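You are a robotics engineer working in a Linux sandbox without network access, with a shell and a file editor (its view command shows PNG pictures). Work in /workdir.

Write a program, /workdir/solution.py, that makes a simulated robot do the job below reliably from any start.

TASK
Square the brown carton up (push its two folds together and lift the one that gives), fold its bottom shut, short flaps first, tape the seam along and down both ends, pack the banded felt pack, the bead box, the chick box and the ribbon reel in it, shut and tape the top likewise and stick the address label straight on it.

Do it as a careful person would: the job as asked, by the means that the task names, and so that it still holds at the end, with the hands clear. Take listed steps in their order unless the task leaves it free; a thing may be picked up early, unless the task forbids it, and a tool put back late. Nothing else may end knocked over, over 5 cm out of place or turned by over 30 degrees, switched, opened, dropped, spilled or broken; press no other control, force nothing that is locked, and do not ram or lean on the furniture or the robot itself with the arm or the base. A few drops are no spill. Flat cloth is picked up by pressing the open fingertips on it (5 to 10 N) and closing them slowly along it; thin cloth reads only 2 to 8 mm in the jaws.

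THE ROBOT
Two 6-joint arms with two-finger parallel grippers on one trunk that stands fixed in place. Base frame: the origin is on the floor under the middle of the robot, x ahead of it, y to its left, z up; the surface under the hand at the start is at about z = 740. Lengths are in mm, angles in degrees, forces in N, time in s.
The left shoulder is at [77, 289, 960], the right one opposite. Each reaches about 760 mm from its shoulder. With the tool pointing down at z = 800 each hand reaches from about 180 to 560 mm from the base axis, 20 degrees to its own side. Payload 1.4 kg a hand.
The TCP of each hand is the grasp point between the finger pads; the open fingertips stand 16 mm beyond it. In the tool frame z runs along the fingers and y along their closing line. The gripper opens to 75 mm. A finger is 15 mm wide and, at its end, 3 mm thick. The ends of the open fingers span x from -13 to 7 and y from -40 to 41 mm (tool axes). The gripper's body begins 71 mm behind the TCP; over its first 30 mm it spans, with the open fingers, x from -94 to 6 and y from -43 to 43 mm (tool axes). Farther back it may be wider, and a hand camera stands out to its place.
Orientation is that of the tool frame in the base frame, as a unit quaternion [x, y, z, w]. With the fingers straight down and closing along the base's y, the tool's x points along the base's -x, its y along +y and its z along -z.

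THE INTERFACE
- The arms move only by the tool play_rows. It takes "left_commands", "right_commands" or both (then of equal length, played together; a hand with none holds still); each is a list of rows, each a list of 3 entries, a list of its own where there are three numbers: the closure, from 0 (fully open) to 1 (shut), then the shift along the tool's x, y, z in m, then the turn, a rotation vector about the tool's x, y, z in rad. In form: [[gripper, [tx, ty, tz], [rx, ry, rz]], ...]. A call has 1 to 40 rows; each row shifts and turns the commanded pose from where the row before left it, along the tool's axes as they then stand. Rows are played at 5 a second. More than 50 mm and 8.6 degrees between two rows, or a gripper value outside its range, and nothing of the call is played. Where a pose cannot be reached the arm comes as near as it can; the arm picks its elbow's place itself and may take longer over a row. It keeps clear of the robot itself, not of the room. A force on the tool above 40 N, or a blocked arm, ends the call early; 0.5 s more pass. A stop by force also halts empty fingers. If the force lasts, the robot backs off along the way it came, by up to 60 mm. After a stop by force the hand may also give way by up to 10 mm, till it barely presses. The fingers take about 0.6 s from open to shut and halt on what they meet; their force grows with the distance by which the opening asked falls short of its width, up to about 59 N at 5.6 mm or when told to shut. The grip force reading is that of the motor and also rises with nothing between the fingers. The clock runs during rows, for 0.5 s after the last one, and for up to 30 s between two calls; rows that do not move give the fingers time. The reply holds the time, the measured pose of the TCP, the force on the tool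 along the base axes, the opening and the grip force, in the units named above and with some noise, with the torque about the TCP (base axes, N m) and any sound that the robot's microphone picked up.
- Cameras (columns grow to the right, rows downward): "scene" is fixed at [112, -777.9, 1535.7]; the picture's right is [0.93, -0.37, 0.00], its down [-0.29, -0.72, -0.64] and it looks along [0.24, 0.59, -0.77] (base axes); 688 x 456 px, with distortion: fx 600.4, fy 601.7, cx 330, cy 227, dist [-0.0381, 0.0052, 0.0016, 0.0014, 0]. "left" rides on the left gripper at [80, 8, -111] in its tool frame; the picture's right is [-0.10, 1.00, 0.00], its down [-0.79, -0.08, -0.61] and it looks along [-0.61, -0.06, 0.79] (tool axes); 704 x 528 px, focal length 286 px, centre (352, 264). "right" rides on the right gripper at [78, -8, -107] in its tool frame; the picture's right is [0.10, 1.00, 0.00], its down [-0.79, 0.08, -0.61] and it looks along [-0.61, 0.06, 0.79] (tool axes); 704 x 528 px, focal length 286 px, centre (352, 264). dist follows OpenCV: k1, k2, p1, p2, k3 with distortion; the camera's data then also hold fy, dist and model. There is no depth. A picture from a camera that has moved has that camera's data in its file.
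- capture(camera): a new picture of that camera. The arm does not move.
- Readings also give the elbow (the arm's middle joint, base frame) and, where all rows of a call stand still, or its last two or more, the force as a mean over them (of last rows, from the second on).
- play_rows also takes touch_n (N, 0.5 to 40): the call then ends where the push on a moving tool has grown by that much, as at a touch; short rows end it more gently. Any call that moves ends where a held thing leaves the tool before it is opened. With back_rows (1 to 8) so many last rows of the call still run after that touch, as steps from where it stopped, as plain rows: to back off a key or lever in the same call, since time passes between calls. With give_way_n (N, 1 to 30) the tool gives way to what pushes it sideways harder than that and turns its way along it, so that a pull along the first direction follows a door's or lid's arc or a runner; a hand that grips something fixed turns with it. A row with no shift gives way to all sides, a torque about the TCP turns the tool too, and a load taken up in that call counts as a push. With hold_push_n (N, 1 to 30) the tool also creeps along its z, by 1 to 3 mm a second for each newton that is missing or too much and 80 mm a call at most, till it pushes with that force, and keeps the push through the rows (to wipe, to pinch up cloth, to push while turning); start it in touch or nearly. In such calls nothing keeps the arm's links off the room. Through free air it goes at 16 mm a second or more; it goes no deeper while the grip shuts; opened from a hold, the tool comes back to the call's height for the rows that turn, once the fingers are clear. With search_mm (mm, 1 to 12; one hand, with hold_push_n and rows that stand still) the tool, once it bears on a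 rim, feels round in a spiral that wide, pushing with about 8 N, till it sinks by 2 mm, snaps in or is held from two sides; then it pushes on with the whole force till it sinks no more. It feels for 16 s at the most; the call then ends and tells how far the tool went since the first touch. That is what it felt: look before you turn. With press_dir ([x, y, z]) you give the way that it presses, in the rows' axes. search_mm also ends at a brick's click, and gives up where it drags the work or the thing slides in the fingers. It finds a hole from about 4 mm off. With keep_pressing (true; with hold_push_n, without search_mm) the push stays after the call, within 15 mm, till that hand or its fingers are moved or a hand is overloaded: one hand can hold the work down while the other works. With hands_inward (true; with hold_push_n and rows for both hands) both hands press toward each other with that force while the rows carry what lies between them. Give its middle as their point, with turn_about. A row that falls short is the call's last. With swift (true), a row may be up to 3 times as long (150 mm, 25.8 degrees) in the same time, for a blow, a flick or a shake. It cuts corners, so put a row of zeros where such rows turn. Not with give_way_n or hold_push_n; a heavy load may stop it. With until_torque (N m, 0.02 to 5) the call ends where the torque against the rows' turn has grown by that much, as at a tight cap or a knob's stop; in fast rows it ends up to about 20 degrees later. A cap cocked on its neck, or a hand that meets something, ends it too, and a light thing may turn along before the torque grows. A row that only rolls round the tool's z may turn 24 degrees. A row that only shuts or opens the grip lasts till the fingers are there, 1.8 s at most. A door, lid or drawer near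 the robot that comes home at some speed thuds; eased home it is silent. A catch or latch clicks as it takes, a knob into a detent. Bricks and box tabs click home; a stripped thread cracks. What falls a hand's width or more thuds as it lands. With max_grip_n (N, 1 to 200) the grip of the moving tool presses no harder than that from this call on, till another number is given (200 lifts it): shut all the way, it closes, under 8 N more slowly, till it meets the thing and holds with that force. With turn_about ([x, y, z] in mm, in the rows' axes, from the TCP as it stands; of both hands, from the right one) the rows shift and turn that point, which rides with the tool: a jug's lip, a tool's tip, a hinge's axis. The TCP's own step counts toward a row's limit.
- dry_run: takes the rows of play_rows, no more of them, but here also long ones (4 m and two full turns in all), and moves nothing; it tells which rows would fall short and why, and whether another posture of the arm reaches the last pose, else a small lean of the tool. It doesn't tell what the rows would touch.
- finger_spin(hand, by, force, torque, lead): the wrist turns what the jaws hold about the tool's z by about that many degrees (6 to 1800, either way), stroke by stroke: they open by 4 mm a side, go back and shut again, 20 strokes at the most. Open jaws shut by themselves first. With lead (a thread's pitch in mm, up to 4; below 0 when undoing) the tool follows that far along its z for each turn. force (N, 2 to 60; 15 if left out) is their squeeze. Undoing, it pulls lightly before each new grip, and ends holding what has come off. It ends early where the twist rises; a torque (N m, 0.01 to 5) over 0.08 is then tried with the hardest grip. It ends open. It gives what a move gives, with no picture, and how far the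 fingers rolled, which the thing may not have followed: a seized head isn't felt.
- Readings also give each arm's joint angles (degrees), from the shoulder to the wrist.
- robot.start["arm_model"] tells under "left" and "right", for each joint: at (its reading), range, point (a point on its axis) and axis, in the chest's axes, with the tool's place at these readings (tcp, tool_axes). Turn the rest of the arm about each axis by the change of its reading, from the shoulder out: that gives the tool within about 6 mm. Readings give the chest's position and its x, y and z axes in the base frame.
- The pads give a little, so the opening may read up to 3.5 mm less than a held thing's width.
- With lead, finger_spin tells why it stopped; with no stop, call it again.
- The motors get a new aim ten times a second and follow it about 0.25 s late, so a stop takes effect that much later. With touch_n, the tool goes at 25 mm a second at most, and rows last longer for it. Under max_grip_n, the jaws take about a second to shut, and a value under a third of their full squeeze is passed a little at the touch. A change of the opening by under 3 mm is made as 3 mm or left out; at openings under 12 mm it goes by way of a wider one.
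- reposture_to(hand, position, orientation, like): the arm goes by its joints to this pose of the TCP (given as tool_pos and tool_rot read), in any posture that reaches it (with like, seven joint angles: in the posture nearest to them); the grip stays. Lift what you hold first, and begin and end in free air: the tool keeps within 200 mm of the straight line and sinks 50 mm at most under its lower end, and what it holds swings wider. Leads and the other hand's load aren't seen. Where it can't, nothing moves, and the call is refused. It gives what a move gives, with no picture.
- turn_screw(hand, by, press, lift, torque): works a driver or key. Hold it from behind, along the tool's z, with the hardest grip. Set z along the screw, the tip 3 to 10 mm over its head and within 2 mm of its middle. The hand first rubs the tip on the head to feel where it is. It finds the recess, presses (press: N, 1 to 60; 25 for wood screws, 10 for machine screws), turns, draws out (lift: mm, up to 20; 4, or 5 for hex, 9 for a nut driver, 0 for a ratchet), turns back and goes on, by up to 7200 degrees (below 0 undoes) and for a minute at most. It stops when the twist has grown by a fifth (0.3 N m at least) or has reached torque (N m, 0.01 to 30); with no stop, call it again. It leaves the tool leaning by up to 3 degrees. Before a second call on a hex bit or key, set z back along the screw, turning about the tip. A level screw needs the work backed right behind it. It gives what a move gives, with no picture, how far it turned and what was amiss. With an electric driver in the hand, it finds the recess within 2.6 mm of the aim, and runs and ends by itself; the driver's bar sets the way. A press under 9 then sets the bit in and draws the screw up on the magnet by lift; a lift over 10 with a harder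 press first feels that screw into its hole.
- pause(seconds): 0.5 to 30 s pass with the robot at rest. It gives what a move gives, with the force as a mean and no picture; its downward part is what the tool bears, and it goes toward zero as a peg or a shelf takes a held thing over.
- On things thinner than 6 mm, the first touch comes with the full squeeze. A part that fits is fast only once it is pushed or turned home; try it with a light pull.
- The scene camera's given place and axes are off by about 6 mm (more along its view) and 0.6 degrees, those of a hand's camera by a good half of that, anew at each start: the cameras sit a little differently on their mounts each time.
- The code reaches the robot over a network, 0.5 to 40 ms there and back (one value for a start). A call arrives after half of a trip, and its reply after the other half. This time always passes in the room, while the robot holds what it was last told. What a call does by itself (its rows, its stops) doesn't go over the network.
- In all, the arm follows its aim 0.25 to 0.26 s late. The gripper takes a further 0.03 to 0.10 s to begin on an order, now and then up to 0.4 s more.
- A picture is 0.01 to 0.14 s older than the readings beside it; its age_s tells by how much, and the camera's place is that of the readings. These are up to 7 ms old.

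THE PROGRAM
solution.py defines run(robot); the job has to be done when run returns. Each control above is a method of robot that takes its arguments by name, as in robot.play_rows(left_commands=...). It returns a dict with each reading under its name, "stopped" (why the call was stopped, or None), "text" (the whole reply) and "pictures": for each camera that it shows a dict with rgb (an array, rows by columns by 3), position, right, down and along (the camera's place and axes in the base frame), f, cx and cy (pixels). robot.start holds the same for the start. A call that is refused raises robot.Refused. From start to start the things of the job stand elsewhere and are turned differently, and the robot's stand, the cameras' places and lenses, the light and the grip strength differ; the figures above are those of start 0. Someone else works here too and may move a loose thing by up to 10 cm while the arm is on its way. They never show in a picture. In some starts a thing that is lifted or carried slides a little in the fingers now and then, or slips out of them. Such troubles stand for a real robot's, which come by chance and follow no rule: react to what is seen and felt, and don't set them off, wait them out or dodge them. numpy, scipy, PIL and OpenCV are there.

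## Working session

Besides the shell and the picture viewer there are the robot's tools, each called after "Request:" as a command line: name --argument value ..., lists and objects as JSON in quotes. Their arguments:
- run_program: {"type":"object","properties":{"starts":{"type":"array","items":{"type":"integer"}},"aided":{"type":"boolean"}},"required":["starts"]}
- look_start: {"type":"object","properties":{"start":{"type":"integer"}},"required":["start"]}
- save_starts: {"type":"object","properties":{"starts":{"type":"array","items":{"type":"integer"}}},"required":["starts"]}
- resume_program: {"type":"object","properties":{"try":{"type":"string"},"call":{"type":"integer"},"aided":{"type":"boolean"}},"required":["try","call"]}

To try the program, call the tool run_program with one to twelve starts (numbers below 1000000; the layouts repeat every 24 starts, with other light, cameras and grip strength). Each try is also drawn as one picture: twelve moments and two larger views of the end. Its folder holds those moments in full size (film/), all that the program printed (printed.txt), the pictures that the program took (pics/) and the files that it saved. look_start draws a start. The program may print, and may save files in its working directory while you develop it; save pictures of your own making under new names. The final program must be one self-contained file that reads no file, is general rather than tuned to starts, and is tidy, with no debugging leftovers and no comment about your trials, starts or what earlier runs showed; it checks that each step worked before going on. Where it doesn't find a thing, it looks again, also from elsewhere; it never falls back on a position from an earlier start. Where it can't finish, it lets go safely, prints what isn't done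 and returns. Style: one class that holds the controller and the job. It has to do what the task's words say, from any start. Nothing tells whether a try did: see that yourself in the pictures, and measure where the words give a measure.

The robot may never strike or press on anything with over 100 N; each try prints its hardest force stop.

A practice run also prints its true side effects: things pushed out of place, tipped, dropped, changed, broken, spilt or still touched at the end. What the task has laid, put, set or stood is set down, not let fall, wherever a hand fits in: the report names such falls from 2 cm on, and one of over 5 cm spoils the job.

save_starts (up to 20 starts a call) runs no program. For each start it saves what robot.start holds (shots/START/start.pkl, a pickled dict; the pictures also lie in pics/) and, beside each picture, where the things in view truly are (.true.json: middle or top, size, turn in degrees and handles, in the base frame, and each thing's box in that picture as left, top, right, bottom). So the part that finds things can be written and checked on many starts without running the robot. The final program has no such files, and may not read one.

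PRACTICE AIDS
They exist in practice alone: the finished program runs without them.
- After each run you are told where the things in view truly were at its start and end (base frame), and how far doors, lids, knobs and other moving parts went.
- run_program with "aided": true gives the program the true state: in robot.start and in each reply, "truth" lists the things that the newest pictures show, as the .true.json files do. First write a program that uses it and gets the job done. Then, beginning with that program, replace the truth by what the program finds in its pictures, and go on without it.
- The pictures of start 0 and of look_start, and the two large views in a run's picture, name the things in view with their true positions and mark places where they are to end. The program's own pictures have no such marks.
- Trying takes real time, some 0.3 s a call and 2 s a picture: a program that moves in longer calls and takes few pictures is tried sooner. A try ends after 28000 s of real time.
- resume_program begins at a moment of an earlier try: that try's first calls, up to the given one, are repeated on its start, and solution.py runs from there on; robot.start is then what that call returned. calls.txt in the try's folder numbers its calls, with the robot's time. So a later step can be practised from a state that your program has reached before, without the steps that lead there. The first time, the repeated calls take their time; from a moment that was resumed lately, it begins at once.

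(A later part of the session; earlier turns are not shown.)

```bash
cd /workdir && cat src/10_geometry.py src/30_control.py
```

```text
"""Square up a flat carton, tape its bottom, pack it, tape its top and label it.

Lengths are in mm, angles in degrees and forces in N, all in the base frame.
"""
import cv2
import numpy as np
from scipy.optimize import least_squares
from scipy.spatial.transform import Rotation

X, Y, Z = np.eye(3)
TABLE = 740.0
SIDE = {"left": 1, "right": -1}
OTHER = {"left": "right", "right": "left"}

# The arms: link lengths, joint ranges and joint stiffness (N m per rad).
UPPER_ARM, FOREARM, ELBOW_BEND, WRIST = 264.0, 252.2, 13.76, 73.9
WRIST_TO_TCP = np.array([44.0, 0.0, 166.4])
LOWEST = np.array([-148.0, -88.0, 2.0, -88.0, 2.0, -118.0])
HIGHEST = np.array([173.0, 118.0, 175.0, 88.0, 178.0, 118.0])
STIFFNESS = np.array([80.0, 80.0, 80.0, 10.0, 10.0, 10.0])
STROKE = 75.0
ARMS_APART = 30.0

# The hand as balls: a finger in rows of (z, x from, x to, radius), the rest as (x, y, z, radius).
FINGER_ROWS = ((14, -6, 5, 2), (4, -17, 3, 3.5), (-8, -27, 2, 5), (-22, -38, 0, 7), (-37, -56, -3, 10),
               (-56, -81, -6, 13.5))
HAND_BALLS = ([(x, y, -90, 22) for x in (-74, -44, -14) for y in (-25, 25)]
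              + [(-44, 0, z, 33) for z in (-120, -145, -166)]
              + [(x, 0, -119, 10) for x in (5, 25, 45, 62)] + [(88, 0, -119, 24)])

# The carton: half the distances between its creases, its card and its flaps.
HALF_LENGTH, HALF_WIDTH, HALF_HEIGHT, SHORT_CREASE = 110.0, 75.0, 48.0, 44.9
CARD, FLAP = 3.5, 76.0


class Trouble(Exception):
    """A step of the job can't be done."""


def vec(*values):
    return np.array(values, float)


def unit(v):
    v = np.asarray(v, float)
    return v / np.linalg.norm(v, axis=-1, keepdims=True)


def sin(deg):
    return np.sin(np.radians(deg))


def cos(deg):
    return np.cos(np.radians(deg))


def arctan(y, x):
    return np.degrees(np.arctan2(y, x))


def times(amount, direction):
    """Amounts of any shape, each along a direction."""
    return np.asarray(amount, float)[..., None] * direction


def apply(matrix, v):
    return (matrix @ np.asarray(v, float)[..., None])[..., 0]


def turn(axis, deg):
    """Rotation matrices about an axis; both arguments broadcast."""
    cross = np.cross(np.eye(3), unit(axis)[..., None, :])
    deg = np.asarray(deg, float)[..., None, None]
    return np.eye(3) + sin(deg) * cross + (1 - cos(deg)) * (cross @ cross)


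def frame(z, x):
    """Axes, as columns, with the given z and an x as near as may be to the given one."""
    z, x = np.broadcast_arrays(unit(z), np.asarray(x, float))
    x = unit(x - z * (x * z).sum(-1, keepdims=True))
    return np.stack([x, np.cross(z, x), z], -1)


def heading(deg):
    return times(cos(deg), X) + times(sin(deg), Y)


def angle_between(a, b):
    return np.degrees(np.arccos(np.clip(((a * b).sum((-1, -2)) - 1) / 2, -1, 1)))


def combinations(*choices):
    """Every combination of the choices, each as a column."""
    return [a.reshape(-1, 1) for a in np.meshgrid(*[np.asarray(c, float) for c in choices], indexing="ij")]


def blend(knots, at):
    """Rows on the polygon through the knots, at fractional knot numbers."""
    knots = np.asarray(knots, float)
    low = np.clip(np.floor(at).astype(int), 0, max(len(knots) - 2, 0))
    share = (at - low).reshape(-1, *[1] * (knots.ndim - 1))
    return knots[low] * (1 - share) + knots[np.minimum(low + 1, len(knots) - 1)] * share


def forward(hand, q):
    """The TCP, the tool's axes, the arm's joints and the wrist link's axes, as the motors reckon them."""
    side = SIDE[hand]
    q = np.moveaxis(np.asarray(q, float), -1, 0)
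    swing = turn(Z, -side * q[0])
    points = [vec(60, 300 * side, 960) + 20 * swing[..., 0]]
    for length, lean in ((UPPER_ARM, q[1]), (FOREARM, q[1] + q[2] - ELBOW_BEND), (WRIST, q[1] + q[2] + q[3])):
        points.append(points[-1] + length * (times(sin(lean), swing[..., 0]) + times(cos(lean), Z)))
    link = swing @ turn(Y, q[1] + q[2] + q[3])
    axes = link @ turn(X, side * (90 - q[4])) @ turn(Z, -side * q[5])
    return points[-1] + axes @ WRIST_TO_TCP, axes, points, link


def inverse(hand, position, axes):
    """The joint angles for a pose of the TCP, and the reach that is left."""
    side = SIDE[hand]
    wrist = position - axes @ WRIST_TO_TCP - vec(60, 300 * side, 960)
    swing = arctan(wrist[..., 1], wrist[..., 0])
    local = turn(Z, -swing) @ axes
    pitch = (arctan(local[..., 0, 2], local[..., 2, 2]) + 60) % 360 - 60
    yaw = np.degrees(np.arcsin(np.clip(-local[..., 1, 2], -1, 1)))
    rest = turn(X, -yaw) @ turn(Y, -pitch) @ local
    out = np.hypot(wrist[..., 0], wrist[..., 1]) - 20 - WRIST * sin(pitch)
    up = wrist[..., 2] - WRIST * cos(pitch)
    span = np.hypot(out, up)
    bend = np.degrees(np.arccos(np.clip((span ** 2 - UPPER_ARM ** 2 - FOREARM ** 2) / (2 * UPPER_ARM * FOREARM), -1, 1)))
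    lean = arctan(out, up) - arctan(FOREARM * sin(bend), UPPER_ARM + FOREARM * cos(bend))
    q = [-side * swing, lean, bend + ELBOW_BEND, pitch - lean - bend - ELBOW_BEND, 90 - side * yaw,
         -side * arctan(rest[..., 1, 0], rest[..., 0, 0])]
    return np.stack(q, -1), UPPER_ARM + FOREARM - span


def hand_balls(opening):
    """Balls (x, y, z, radius) that fill the hand, in tool axes."""
    fingers = [(x, side * (opening / 2 + r), z, r) for z, first, last, r in FINGER_ROWS for side in (1, -1)
               for x in np.linspace(first, last, 2 + int((last - first) / (1.5 * r + 9)))]
    return np.array(fingers + HAND_BALLS, float)


def block_gaps(centres, blocks):
    """The distance of each point from the nearest block; a block is (centre, axes, half size)."""
    middle, axes, half = (np.array(part, np.float32) for part in zip(*blocks))
    columns = axes.transpose(1, 2, 0).reshape(3, -1)
    local = centres.astype(np.float32) @ columns - np.einsum("mi,mij->jm", middle, axes).ravel()
    beyond = np.abs(local).reshape(*local.shape[:-1], 3, -1) - half.T
    outside = np.sqrt((np.maximum(beyond, 0) ** 2).sum(-2))
    return (outside + np.minimum(beyond.max(-2), 0)).min(-1)


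def ball_gaps(balls, others):
    """The least distance between two sets of balls, each (centres, radii)."""
    (a, radii), (b, other_radii) = balls, others
    squares = (a * a).sum(-1)[..., :, None] + (b * b).sum(-1)[..., None, :] - 2 * a @ np.swapaxes(b, -1, -2)
    return (np.sqrt(np.maximum(squares, 0)) - radii[:, None] - other_radii).min((-1, -2))


class Packer:
    """The controller of both arms, and the job."""

    def __init__(self, robot):
        self.robot = robot
        self.reading = robot.start
        self.random = np.random.default_rng(0)
        self.joint_error = {hand: np.zeros(6) for hand in SIDE}
        self.base_error = {hand: np.zeros(3) for hand in SIDE}
        self.mount_error = {hand: np.zeros(6) for hand in SIDE}
        self.aim = {hand: self.angles(hand) for hand in SIDE}
        self.opening = {hand: STROKE for hand in SIDE}
        self.load = {hand: np.zeros((0, 4)) for hand in SIDE}
        self.blocks = {"table": (vec(500, 0, TABLE - 100), np.eye(3), vec(900, 1200, 100)),
                       "stand": (vec(-20, 0, 600), np.eye(3), vec(150, 400, 295))}

    # ------------------------------------------------------------------ kinematics

    def angles(self, hand):
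        """The arm's joint angles as they read now."""
        axes = Rotation.from_quat(self.reading[hand + "_tool_rot"]).as_matrix()
        fine = inverse(hand, np.array(self.reading[hand + "_tool_pos"], float), axes)[0]
        coarse = np.delete(np.array(self.reading[hand + "_joint angles"], float), 2)
        return fine if np.abs(fine - coarse).max() < 1 else coarse

    def pose(self, hand, q=None, point=(0, 0, 0)):
        """Where a point of the tool truly is, and the tool's axes, at these joint readings or now."""
        q = self.angles(hand) if q is None else q
        position, axes = forward(hand, q + self.joint_error[hand])[:2]
        return position + self.base_error[hand] + apply(axes, point), axes

    def solve(self, hand, place, axes, point=(0, 0, 0)):
        """Joint readings that bring a point of the tool to a place, and their margin to the arm's limits."""
        position = place - apply(axes, point) - self.base_error[hand]
        q, reach = inverse(hand, position, np.broadcast_to(axes, position.shape + (3,)))
        q = q - self.joint_error[hand]
        return q, np.minimum(np.minimum(q - LOWEST, HIGHEST - q).min(-1), (reach - 3) / 1.5)

    def jacobian(self, hand, q, point):
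        """The point's motion (m) and the tool's turn (rad) for a radian of each joint, one joint a row."""
        place, axes = self.pose(hand, q, point)
        moved, turned = self.pose(hand, q[..., None, :] + 0.01 * np.eye(6), np.asarray(point)[..., None, :])
        spin = turned @ np.swapaxes(axes, -1, -2)[..., None, :, :]
        spin = np.stack([spin[..., 2, 1], spin[..., 0, 2], spin[..., 1, 0]], -1)
        return np.concatenate([(moved - place[..., None, :]) / 1000, spin], -1) / np.radians(0.01)

    def loaded(self, hand, q, force, point):
        """The aim at which the soft arm stands at q while the point pushes with the force."""
        return q + np.degrees(apply(self.jacobian(hand, q, point)[..., :3], force) / STIFFNESS)

    def push(self, hand, point):
        """The force with which a point of the tool pushes, from how far the joints have given way."""
        q = self.angles(hand)
        weight = 1 / vec(6, 6, 6, 1, 1, 1)
        torque = STIFFNESS * np.radians(self.aim[hand] - q)
        return np.linalg.lstsq(weight[:, None] * self.jacobian(hand, q, point)[:, :3], weight * torque, rcond=None)[0]

    # ------------------------------------------------------------------ planning

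    def balls(self, hand, q, opening=None):
        """Centres and radii of the balls that fill the hand, its load and the arm."""
        position, axes, (shoulder, elbow, wrist, neck), link = forward(hand, q + self.joint_error[hand])
        local = np.vstack([hand_balls(self.opening[hand] if opening is None else opening), self.load[hand]])
        arm = [neck + link @ vec(-60, 0, 0), neck + link @ vec(-55, 0, -45), wrist]
        arm += [wrist + (elbow - wrist) * share for share in (0.2, 0.4, 0.6, 0.8, 1)]
        arm += [elbow + (shoulder - elbow) * share for share in (0.25, 0.5)]
        centres = np.concatenate([position[..., None, :] + local[:, :3] @ np.swapaxes(axes, -1, -2),
                                  np.stack(arm, -2)], -2)
        return centres + self.base_error[hand], np.r_[local[:, 3], 42, 32, 42, [38] * 5, 40, 40]

    def clearance(self, hand, q, blocks, opening=None, contact=None):
        """The least gap to the blocks; near a point of contact a smaller gap counts as much."""
        centres, radii = self.balls(hand, q, opening)
        gaps = block_gaps(centres, blocks) - radii
        if contact is not None:
            near = np.linalg.norm(centres - np.asarray(contact)[..., None, :], axis=-1)
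            gaps = gaps + np.clip(16 - 0.22 * near, 0, 16)
        return gaps.min(-1)

    def arms_gap(self, hand, q, other_q, opening=None, other_opening=None):
        return ball_gaps(self.balls(hand, q, opening), self.balls(OTHER[hand], other_q, other_opening))

    def surroundings(self, *without):
        return [block for name, block in self.blocks.items() if not name.startswith(without)]

    def options(self, hand, places, axes, point, opening, scenes, dislike=0.0, touching=True, keep=40):
        """The best of many ways (first index) through the same knots (second index), with their scores.

        scenes holds the blocks to keep clear of at each knot. A score of zero is just possible.
        """
        q, margin = self.solve(hand, places, axes, point)
        places = np.broadcast_to(places, q.shape[:2] + (3,))
        margin = margin.min(1)
        if q.shape[1] > 1:
            margin = np.minimum(margin, 50 - np.abs(np.diff(q, axis=1)).max((1, 2)))
        dislike = np.broadcast_to(np.ravel(dislike), margin.shape)
        alive = np.flatnonzero(margin > 1)
        alive = alive[np.argsort(dislike[alive] - np.minimum(margin[alive], 10))[:1500]]
        gap = np.full(len(alive), 25.0)
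        for knot, blocks in enumerate(scenes):
            contact = places[alive, knot] if touching else None
            gap = np.minimum(gap, self.clearance(hand, q[alive, knot], blocks, opening, contact))
            alive, gap = alive[gap > 0], gap[gap > 0]
        score = np.minimum(gap, 12) + 0.2 * gap + np.minimum(margin[alive], 7) + 0.1 * np.minimum(margin[alive], 25)
        score = score - dislike[alive]
        order = np.argsort(-score)[:keep]
        return [dict(index=alive[i], q=q[alive[i]], score=score[i], gap=gap[i], margin=margin[alive[i]],
                     opening=opening) for i in order]

    def best(self, hand, options, what, beside=None):
        """The best option that also keeps clear of the other arm, which stands at beside."""
        for option in options:
            if beside is None or self.arms_gap(hand, option["q"], beside, option["opening"]).min() > ARMS_APART:
                return option
        raise Trouble(f"the {hand} hand finds no way to {what}")

    def best_pair(self, lefts, rights, what):
        """The best options for both hands that keep clear of each other."""
        pairs = sorted(((a, b) for a in lefts for b in rights), key=lambda pair: -pair[0]["score"] - pair[1]["score"])
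        for left, right in pairs:
            if self.arms_gap("left", left["q"], right["q"], left["opening"], right["opening"]).min() > ARMS_APART:
                return {"left": left, "right": right}
        raise Trouble(f"the hands find no way to {what}")

    def route(self, hand, goal, other_q, blocks, opening):
        """Knots of a way through free air from the arm's aim to the goal, or None."""
        start = self.angles(hand)
        other = self.balls(OTHER[hand], other_q)
        share = np.linspace(0, 1, 8, endpoint=False)[:, None]

        def gaps(q):
            balls = self.balls(hand, q, opening)
            return np.minimum((block_gaps(balls[0], blocks) - balls[1]).min(-1), ball_gaps(balls, other) - ARMS_APART + 15)

        def rate(vias):
            knots = np.concatenate([np.broadcast_to(start, (len(vias), 1, 6)), vias,
                                    np.broadcast_to(goal, (len(vias), 1, 6))], 1)
            legs = np.diff(knots, axis=1)
            q = (knots[:, :-1, None] + legs[:, :, None] * share).reshape(len(vias), -1, 6)
            length = np.linalg.norm(legs * vec(2, 2, 1.5, 1, 1, 0.7), axis=-1)
            gap = gaps(q)
            crowding = (np.maximum(35 - gap, 0) ** 2 * np.repeat(length + 3, len(share), 1)).sum(1) / 1500
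            return length.sum(1) + crowding + 30 * np.maximum(least - gap.min(1), 0)

        least = min(12, gaps(np.array([start, goal])).min() - 2)
        straight = start + (goal - start) * np.linspace(0, 1, 5)[1:-1, None]
        if gaps(start + (goal - start) * np.linspace(0, 1, 40)[:, None]).min() > min(30, least + 1.5):
            if least < 12 or rate(straight[None])[0] < 1.2 * np.linalg.norm((goal - start) * vec(2, 2, 1.5, 1, 1, 0.7)):
                return np.array([goal])
        for attempt in range(4):
            vias, cost = straight, np.inf
            for spread in (22 + 10 * attempt, 20, 14, 14, 9, 9, 6, 6, 4, 3):
                noise = self.random.normal(size=(40, 3, 6)) * 0.6 + self.random.normal(size=(40, 1, 6)) * 0.8
                noise *= self.random.random((40, 3, 1)) * (self.random.random((40, 1, 6)) < 0.7)
                trials = np.clip(vias + spread * noise, LOWEST + vec(4, 4, 25, 4, 6, 4), HIGHEST - vec(4, 4, 4, 4, 6, 4))
                costs = rate(trials)
                if costs.min() < cost:
                    vias, cost = trials[costs.argmin()], costs.min()
            knots = np.vstack([start, vias, goal])
            if gaps(blend(knots, np.linspace(0, 4, 120))).min() > least - 2:
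                return knots[1:]
        return None

    # ------------------------------------------------------------------ moving

    def call(self, name, **arguments):
        self.reading = getattr(self.robot, name)(**arguments)
        return self.reading

    def play(self, ways, openings=None, mm=10.0, deg=3.0, **manner):
        """Take the arms' aims through knots, knot by knot together; tells whether they got through."""
        for hand in ways:
            self.opening[hand] = (openings or {}).get(hand, self.opening[hand])
        knots = {hand: np.vstack([self.aim[hand], way]) for hand, way in ways.items()}
        count = max(len(way) for way in knots.values()) - 1
        fine = np.linspace(0, count, 24 * count + 1)
        effort = np.full(len(fine) - 1, 1e-4)
        for hand, way in knots.items():
            q = blend(way, fine * (len(way) - 1) / count)
            position, axes = forward(hand, q)[:2]
            effort = np.max([effort, np.linalg.norm(np.diff(position, axis=0), axis=1) / mm,
                             angle_between(axes[1:], axes[:-1]) / deg, np.abs(np.diff(q, axis=0)).max(1) / 10], 0)
        effort = np.r_[0, np.cumsum(effort)]
        steps = np.interp(np.linspace(0, effort[-1], int(np.ceil(effort[-1])) + 1), effort, fine)
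        for first in range(0, len(steps) - 1, 40):
            commands, ends = {}, {}
            for hand, way in knots.items():
                q = blend(way, steps[first:first + 41] * (len(way) - 1) / count)
                position, axes = forward(hand, q)[:2]
                back = np.swapaxes(axes[:-1], 1, 2)
                shifts = apply(back, np.diff(position, axis=0)) / 1000
                turns = Rotation.from_matrix(back @ axes[1:]).as_rotvec()
                closure = float(1 - self.opening[hand] / STROKE)
                commands[hand + "_commands"] = [[closure, s.tolist(), t.tolist()] for s, t in zip(shifts, turns)]
                ends[hand] = q[-1]
            reading = self.call("play_rows", **commands, **manner)
            if reading["stopped"] or any("out of reach" in key for key in reading):
                self.aim.update({hand: self.angles(hand) for hand in ways})
                return False
            self.aim.update(ends)
        return True

    def jaws(self, hand, opening, **manner):
        """Open or shut the jaws and tell how wide they stand."""
        self.opening[hand] = opening
        row = [float(1 - opening / STROKE), [0, 0, 0], [0, 0, 0]]
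        return self.call("play_rows", **{hand + "_commands": [row] * 2}, **manner)[hand + "_grip_width"]

    def travel(self, goals, openings=None, blocks=None, mm=40.0, deg=7.5):
        """Take one arm or both through free air to new joint angles."""
        blocks = blocks or self.surroundings()
        openings = {hand: (openings or {}).get(hand, self.opening[hand]) for hand in goals}
        widest = {hand: max(openings[hand], self.opening[hand]) for hand in goals}
        for order in (list(goals), list(goals)[::-1])[:len(goals)]:
            places, ways = {hand: self.angles(hand) for hand in SIDE}, {}
            for hand in order:
                ways[hand] = self.route(hand, goals[hand], places[OTHER[hand]], blocks, widest[hand])
                places[hand] = goals[hand]
            if all(way is not None for way in ways.values()):
                break
        else:
            raise Trouble("there is no free way for the arms")
        moves = [{hand: way} for hand, way in ways.items()]
        if len(ways) == 2:
            both = [blend(np.vstack([self.aim[hand], ways[hand]]), np.linspace(0, len(ways[hand]), 40)) for hand in SIDE]
            if self.arms_gap("left", *both, widest["left"], widest["right"]).min() > ARMS_APART:
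                moves = [ways]
        for move in moves:
            if not self.play(move, openings, mm, deg):
                raise Trouble("an arm was stopped on its way")
```

```bash
cd /workdir && cat dev.py x.py s_tape.py solution.py fk.sh
```

```text
"dev layer: truth, logging, resume"
import sys,os,glob,pickle,builtins,time,traceback
exec(compile(''.join(open(f).read() for f in sorted(glob.glob('/workdir/src/*.py'))),'/workdir/core.py','exec'))
open('/workdir/core.py','w').write(''.join(open(f).read() for f in sorted(glob.glob('/workdir/src/*.py'))))
A=vec
INRUN='/runs/' in os.getcwd(); _log=open('log.txt','w') if INRUN else sys.stdout
def print(*a,**k): builtins.print(*a,**k,file=_log,flush=True)
def f0(v): return '['+' '.join('%.0f'%x for x in np.ravel(v))+']'
def f1(v): return '['+' '.join('%.1f'%x for x in np.ravel(v))+']'
def f2(v): return '['+' '.join('%.2f'%x for x in np.ravel(v))+']'
CAL0={'left':(A(-0.52,0.84,-0.10,0.68,0.69,1.11),A(-2.13,-2.05,5.12),A(-0.30,-0.34,6.84,0.12,-0.18,-0.04)),'right':(A(0.65,0.14,0.44,-0.97,2.31,0.85),A(3.71,2.62,-2.31),A(11.12,1.28,-12.51,-0.02,-0.42,-0.07))}
CAL1={'left':(A(-1.39,0.88,0,-1.26,-0.17,-0.90),A(-13.17,-8.39,0.87),A(-3.61,-3.27,-2.15,-0.24,0.17,0.02)),'right':(A(-0.08,-0.75,0.52,-5.53,0.48,0.76),A(-21.67,1.47,-0.17),A(-4.33,0.26,6.04,-0.08,-0.05,0.06))}
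def load_state(run,call):
    return pickle.load(open(glob.glob('/workdir/runs/%03d_*/state/%d.pk'%(run,call))[0],'rb'))
class Mock:
    "kinematic stand-in for the robot"
    class Refused(Exception): pass
    def __init__(s,start): s.start=start; s.r=dict(start); s.P=None
    def play_rows(s,**kw):
        r={k:v for k,v in s.r.items() if 'reach' not in k}; r['stopped']=None
        for h in SIDE:
            for i,(g,t,w) in enumerate(kw.get(h+'_commands',[])):
                assert np.linalg.norm(t)<=.05 and np.linalg.norm(w)<=.1501,(t,w)
                p,R=s.P[h]; p=p+R@A(*t)*1000; R=R@Rotation.from_rotvec(w).as_matrix(); q,m=inverse(h,p,R)
                if m<-1e-6 or (q<LOWEST).any() or (q>HIGHEST).any(): r[h+' hand out of reach']=(i,f0(p),f0(q)); break
                s.P[h]=(p,R); r[h+'_joint angles']=list(np.insert(q,2,0)); r[h+'_grip_width']=75*(1-g); r[h+'_tool_pos']=p; r[h+'_tool_rot']=Rotation.from_matrix(R).as_quat()
        r['t']+=.5+.2*max(len(kw.get(h+'_commands',[])) for h in SIDE); s.r=r; return r
    def pause(s,seconds): return s.r
    def capture(s,camera): return dict(s.r,pictures={camera:pickle.load(open('/workdir/shots/1/start.pkl','rb'))['pictures'][camera]})
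class Dev(Packer):
    def __init__(s,robot,cal=None,at=None):
        "at=(run,call): resume"
        if robot is None:
            if isinstance(at,tuple): st=load_state(*at); robot=Mock(st['reading'])
            else:
                import json; r=pickle.load(open('/workdir/shots/%d/start.pkl'%(at or 1),'rb')); r['truth']=[t for j in glob.glob('/workdir/shots/%d/pics/*.true.json'%(at or 1)) for t in json.load(open(j))['things']]; robot=Mock(r)
        super().__init__(robot); s.T={}; s.calls=0; s.mem={}; s.verbose=True
        if isinstance(at,tuple):
            try: s.__dict__.update(load_state(*at))
            except IndexError:
                print('no state'); s.calls=at[1]
                for h in SIDE: s.opening[h]=s.reading[h+'_grip_width']
            s.reading=robot.start
        for h,c in (cal or {}).items(): s.joint_error[h],s.base_error[h],s.mount_error[h]=c
        if isinstance(robot,Mock): robot.P={h:forward(h,s.aim[h])[:2] for h in SIDE}
        s.note(); s.dirty=False
    def note(s):
        t=s.reading.get('truth') or []; s.T.update({x['name']:x for x in t}); s.fresh={x['name'] for x in t}
    def save(s):
        if INRUN and s.dirty:
            os.makedirs('state',exist_ok=True); d={k:v for k,v in s.__dict__.items() if k not in('robot','verbose')}; d['reading']={k:v for k,v in s.reading.items() if k!='pictures'}
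            if 'after' in d: d['aim']={**d['aim'],**d.pop('after')}
            pickle.dump(d,open('state/%d.pk'%s.calls,'wb')); s.dirty=False
    def call(s,name,**kw):
        r=super().call(name,**kw); s.calls+=1; s.note(); s.dirty=True
        extra={k:v for k,v in r.items() if not k.startswith(('left_','right_','chest','left joints','right joints','stopped')) and k not in('t','text','truth','pictures','arm_model')}
        if r.get('stopped') or extra: print('  !!',s.calls,(r.get('stopped') or '')[:200],extra)
        return r
    def play(s,*a,**k):
        ok=super().play(*a,**k); s.save(); return ok
    def jaws(s,*a,**k):
        w=super().jaws(*a,**k); s.save(); return w
    def say(s,*a): print('%3d %5.1f'%(s.calls,s.reading['t']),*a)
    def snap(s,cam,name=None):
        pic=s.call('capture',camera=cam)['pictures'][cam]; s.save()
        if name and INRUN: cv2.imwrite(name+'.png',pic['rgb'][...,::-1]); pickle.dump(dict(pic=pic,q={h:s.angles(h) for h in SIDE},truth=s.reading.get('truth')),open(name+'.pkl','wb'))
        return pic
    def flaps(s):
        return ' '.join('%s:%.0f'%(''.join(w[0] for w in n.split()[2:]),t['now']) for n,t in sorted(s.T.items()) if n in s.fresh and 'now' in t and abs(t['now'])>0.6 and 'back wall' not in n and 'left wall' not in n)
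    def true_box(s):
        T=s.T; th=[T[k]['now'] for k in('brown carton left wall','brown carton right wall') if k in s.fresh]; th=th[0] if th else 90
        ct,st=cos(th),sin(th); M=[];W=[]
        wall={'front':A(-75*ct,75*st+1.75,0),'back':A(75*ct,-75*st-1.75,0),'left':A(-110-1.75*st,-1.75*ct,0),'right':A(110+1.75*st,1.75*ct,0)}
        for k,p in wall.items():
            nm='brown carton' if k=='front' else 'brown carton %s wall'%k
            if nm in s.fresh: M.append(p); W.append(T[nm]['centre'])
            for end,sg in(('top',1),('bottom',-1)):
                nm='brown carton %s %s flap'%(k,end)
                if nm in s.fresh: M.append(p+Z*sg*(48 if k in('front','back') else 44.9)); W.append(T[nm]['pivot'])
        if len(M)<3: return np.zeros(3),np.eye(3)
        M,W=np.array(M),np.array(W,float); R=Rotation.align_vectors(W-W.mean(0),M-M.mean(0))[0].as_matrix()
        return W.mean(0)-R@M.mean(0),R
    def show(s,name=None,cam='scene'):
        if name is not None: s.snap(cam,name)
        c,B=s.true_box(); s.say('BOX',f0(c),'x',f2(B[:,0]),'z',f2(B[:,2]),s.flaps()); return c,B
    def true_things(s):
        for n,t in s.T.items():
            if 'size' in t and 'centre' in t and 'carton' not in n and 'label' not in n: s.blocks[n]=(A(*t['centre']),turn(Z,t['yaw']),A(*t['size'])/2)
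        if 'address label' in s.T:
            t=s.T['address label']; R=turn(Z,t['yaw']); s.blocks['feeder']=(A(*t['centre'][:2],778)+R@A(0,15,0),R,A(60,72,40))
def guarded(f):
    def run(robot):
        try: f(robot)
        except Exception: print(traceback.format_exc()[-900:])
    return run
from dev import *
def gun_balls():
    b=[(0,0,w,12) for w in(-14,0,14)]+[(-102+39*cos(a),58+39*sin(a),w,14) for a in range(0,360,30) for w in(-12,12)]
    b+=[(u,32,0,16) for u in(-175,-210,-245,-280)]+[(u,v,-26,3) for u,v in((-25,0),(-55,3),(-90,5),(-125,12),(-160,15),(-25,25),(-160,70))]
    return np.array(b,float)
def take_gun(g,beta=45,ug=-188):
    t=g.T['red tape gun']; G=turn(Z,t['yaw']); o=A(*t['centre'])+G@A(141.5,-49.5,0); g.mem['gun_home']=(o,G)
    H=frame(A(sin(beta),0,-cos(beta)),-X); P=A(ug,32,-7); R=G@H; p=o+G@P
    q,m=g.solve('right',p+times([70,0],Z),R); print('gun margins',m)
    g.travel({'right':q[0]},{'right':48})
    g.play({'right':q[1:]},mm=12); e=p-g.pose('right')[0]; g.play({'right':[g.solve('right',p+e,R)[0]]})
    g.say('at gun',f1(g.pose('right')[0]-p),g.jaws('right',0)); g.blocks.pop('red tape gun',None)
    p1,R1=g.pose('right'); g.mem['gun']=(R1.T@(o-p1),R1.T@G)   # gun frame in tool axes
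    b=gun_balls(); g.load['right']=np.column_stack([g.mem['gun'][0]+b[:,:3]@g.mem['gun'][1].T,b[:,3]])
    g.play({'right':[g.solve('right',p+Z*h,R)[0] for h in(40,90)]},mm=12); gun_rep(g,'lifted')
def gun_rep(g,tag):
    o,H=g.mem['gun']; p,R=g.pose('right',None,o); t=g.T['red tape gun']; G=R@H
    d=G.T@(A(*t['centre'])-p)-A(-141.5,49.5,0); dh=G.T@(A(*t['handles'][0])-p)-A(-235,32,0)
    g.say(tag,'roller',f0(p),'u',f2(G[:,0]),'F',f1(g.push('right',o)),'w%.1f'%g.reading['right_grip_width'],'slip',f0(d) if 'red tape gun' in g.fresh else '?',f0(dh),g.flaps())
def gun_q(g,P,G,F=None):
    o,H=g.mem['gun']; q,m=g.solve('right',P,G@H.T,o)
    if np.min(m)<0: print('  !! gun IK',f0(m),f0(q))
    return q if F is None else g.loaded('right',q,F,o)
from x import *
g=Dev(None)
def gunG(D,tau):
    u=times(sin(tau),D)-times(cos(tau),Z); v=-times(cos(tau),D)-times(sin(tau),Z); return np.stack([u,v,np.cross(u,v)],-1)
S=A(-150,-125.5,-125.5,-113,0,113,125.5,125.5,128,150); H=A(-55,-55,0,12,12,12,0,-55,-55,-65); T=A(-8,-8,-8,-15,-30,-50,-50,-50,-28,-28)
for hand in('right','left'):
  for sg in(-1,1):
    for beta in(-30,-15,0,15,30,45,60):
        Hm=frame(A(sin(beta),0,-cos(beta)),sg*X); P=A(-188,32,-7)
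        az,cx,cy=combinations(range(0,360,10),range(300,541,30),range(-330,31,30))
        D=heading(az); G=gunG(D,T[None]); ms=[]
        for top in(915,843):
            O=times(cx,X)+times(cy,Y)+D*S[:,None]+times(top+H,Z)
            q,m=g.solve(hand,O+apply(G,P),G@Hm); ms.append(m.min(1))
        out=[]
        for m in ms:
            ok=m>4; i=m.argmax(); out.append('n=%4d best %.0f at az%d (%d,%d) az-range %s'%(ok.sum(),m[i],az[i,0],cx[i,0],cy[i,0],f0(np.percentile(az[ok],[0,100])) if ok.any() else ''))
        if any((m>4).any() for m in ms): print(hand,'cam to','tail' if sg<0 else 'nose',beta,'|',' | '.join(out))
import json
for k in range(24):
    for j in glob.glob('shots/%d/pics/*.true.json'%k):
        for t in json.load(open(j))['things']:
            if 'gun' in t['name']: print(k,t['centre'],t['yaw'],end='; ')
import sys; sys.path.insert(0,'/workdir')
from x import *
@guarded
def run(robot):
    g=Dev(robot,CAL1); g.true_things()
    g.T.setdefault('red tape gun',{'name': 'red tape gun', 'centre': [467.0, -523.0, 769.0], 'size': [307.0, 125.0, 58.0], 'yaw': 5.0,'handles': [[375.0, -548.0, 769.0]]})
    TIP=A(-6,0,16); R=frame(heading(-55)-Z,-heading(-55)); P=A(450,-110,749)
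    q=g.solve('left',P+times([40,0],Z),R,TIP)[0]
    g.travel({'left':q[0]},{'left':0}); g.play({'left':[q[1],g.loaded('left',q[1],-15*Z,TIP)]})
    take_gun(g); g.snap('scene','g0')
    G=np.column_stack([-Z,X,-Y]); P0=A(520,-260,752+12)
    g.travel({'right':gun_q(g,P0+60*Z,G)}); gun_rep(g,'above'); g.snap('left','g1'); g.snap('scene','g2')
    e=P0+60*Z-g.pose('right',None,g.mem['gun'][0])[0]; print('sag',f1(e))
    g.play({'right':[gun_q(g,P0+e,G),gun_q(g,P0+e,G,-6*Z)]},mm=6); gun_rep(g,'press'); g.snap('left','g3')
    for d in(20,40,80,120,160):
        g.play({'right':[gun_q(g,P0+e-d*X,G,-6*Z)]},mm=8); gun_rep(g,'draw %d'%d)
    g.snap('left','g4'); g.snap('scene','g5'); print(set(g.T)); print(g.reading['text'][-600:])
#!/bin/bash
cd /tmp && python3 -c "
import runpy; runpy.run_path('/workdir/solution.py')['run'](None)" 2>&1 | tail -n ${1:-25}
```

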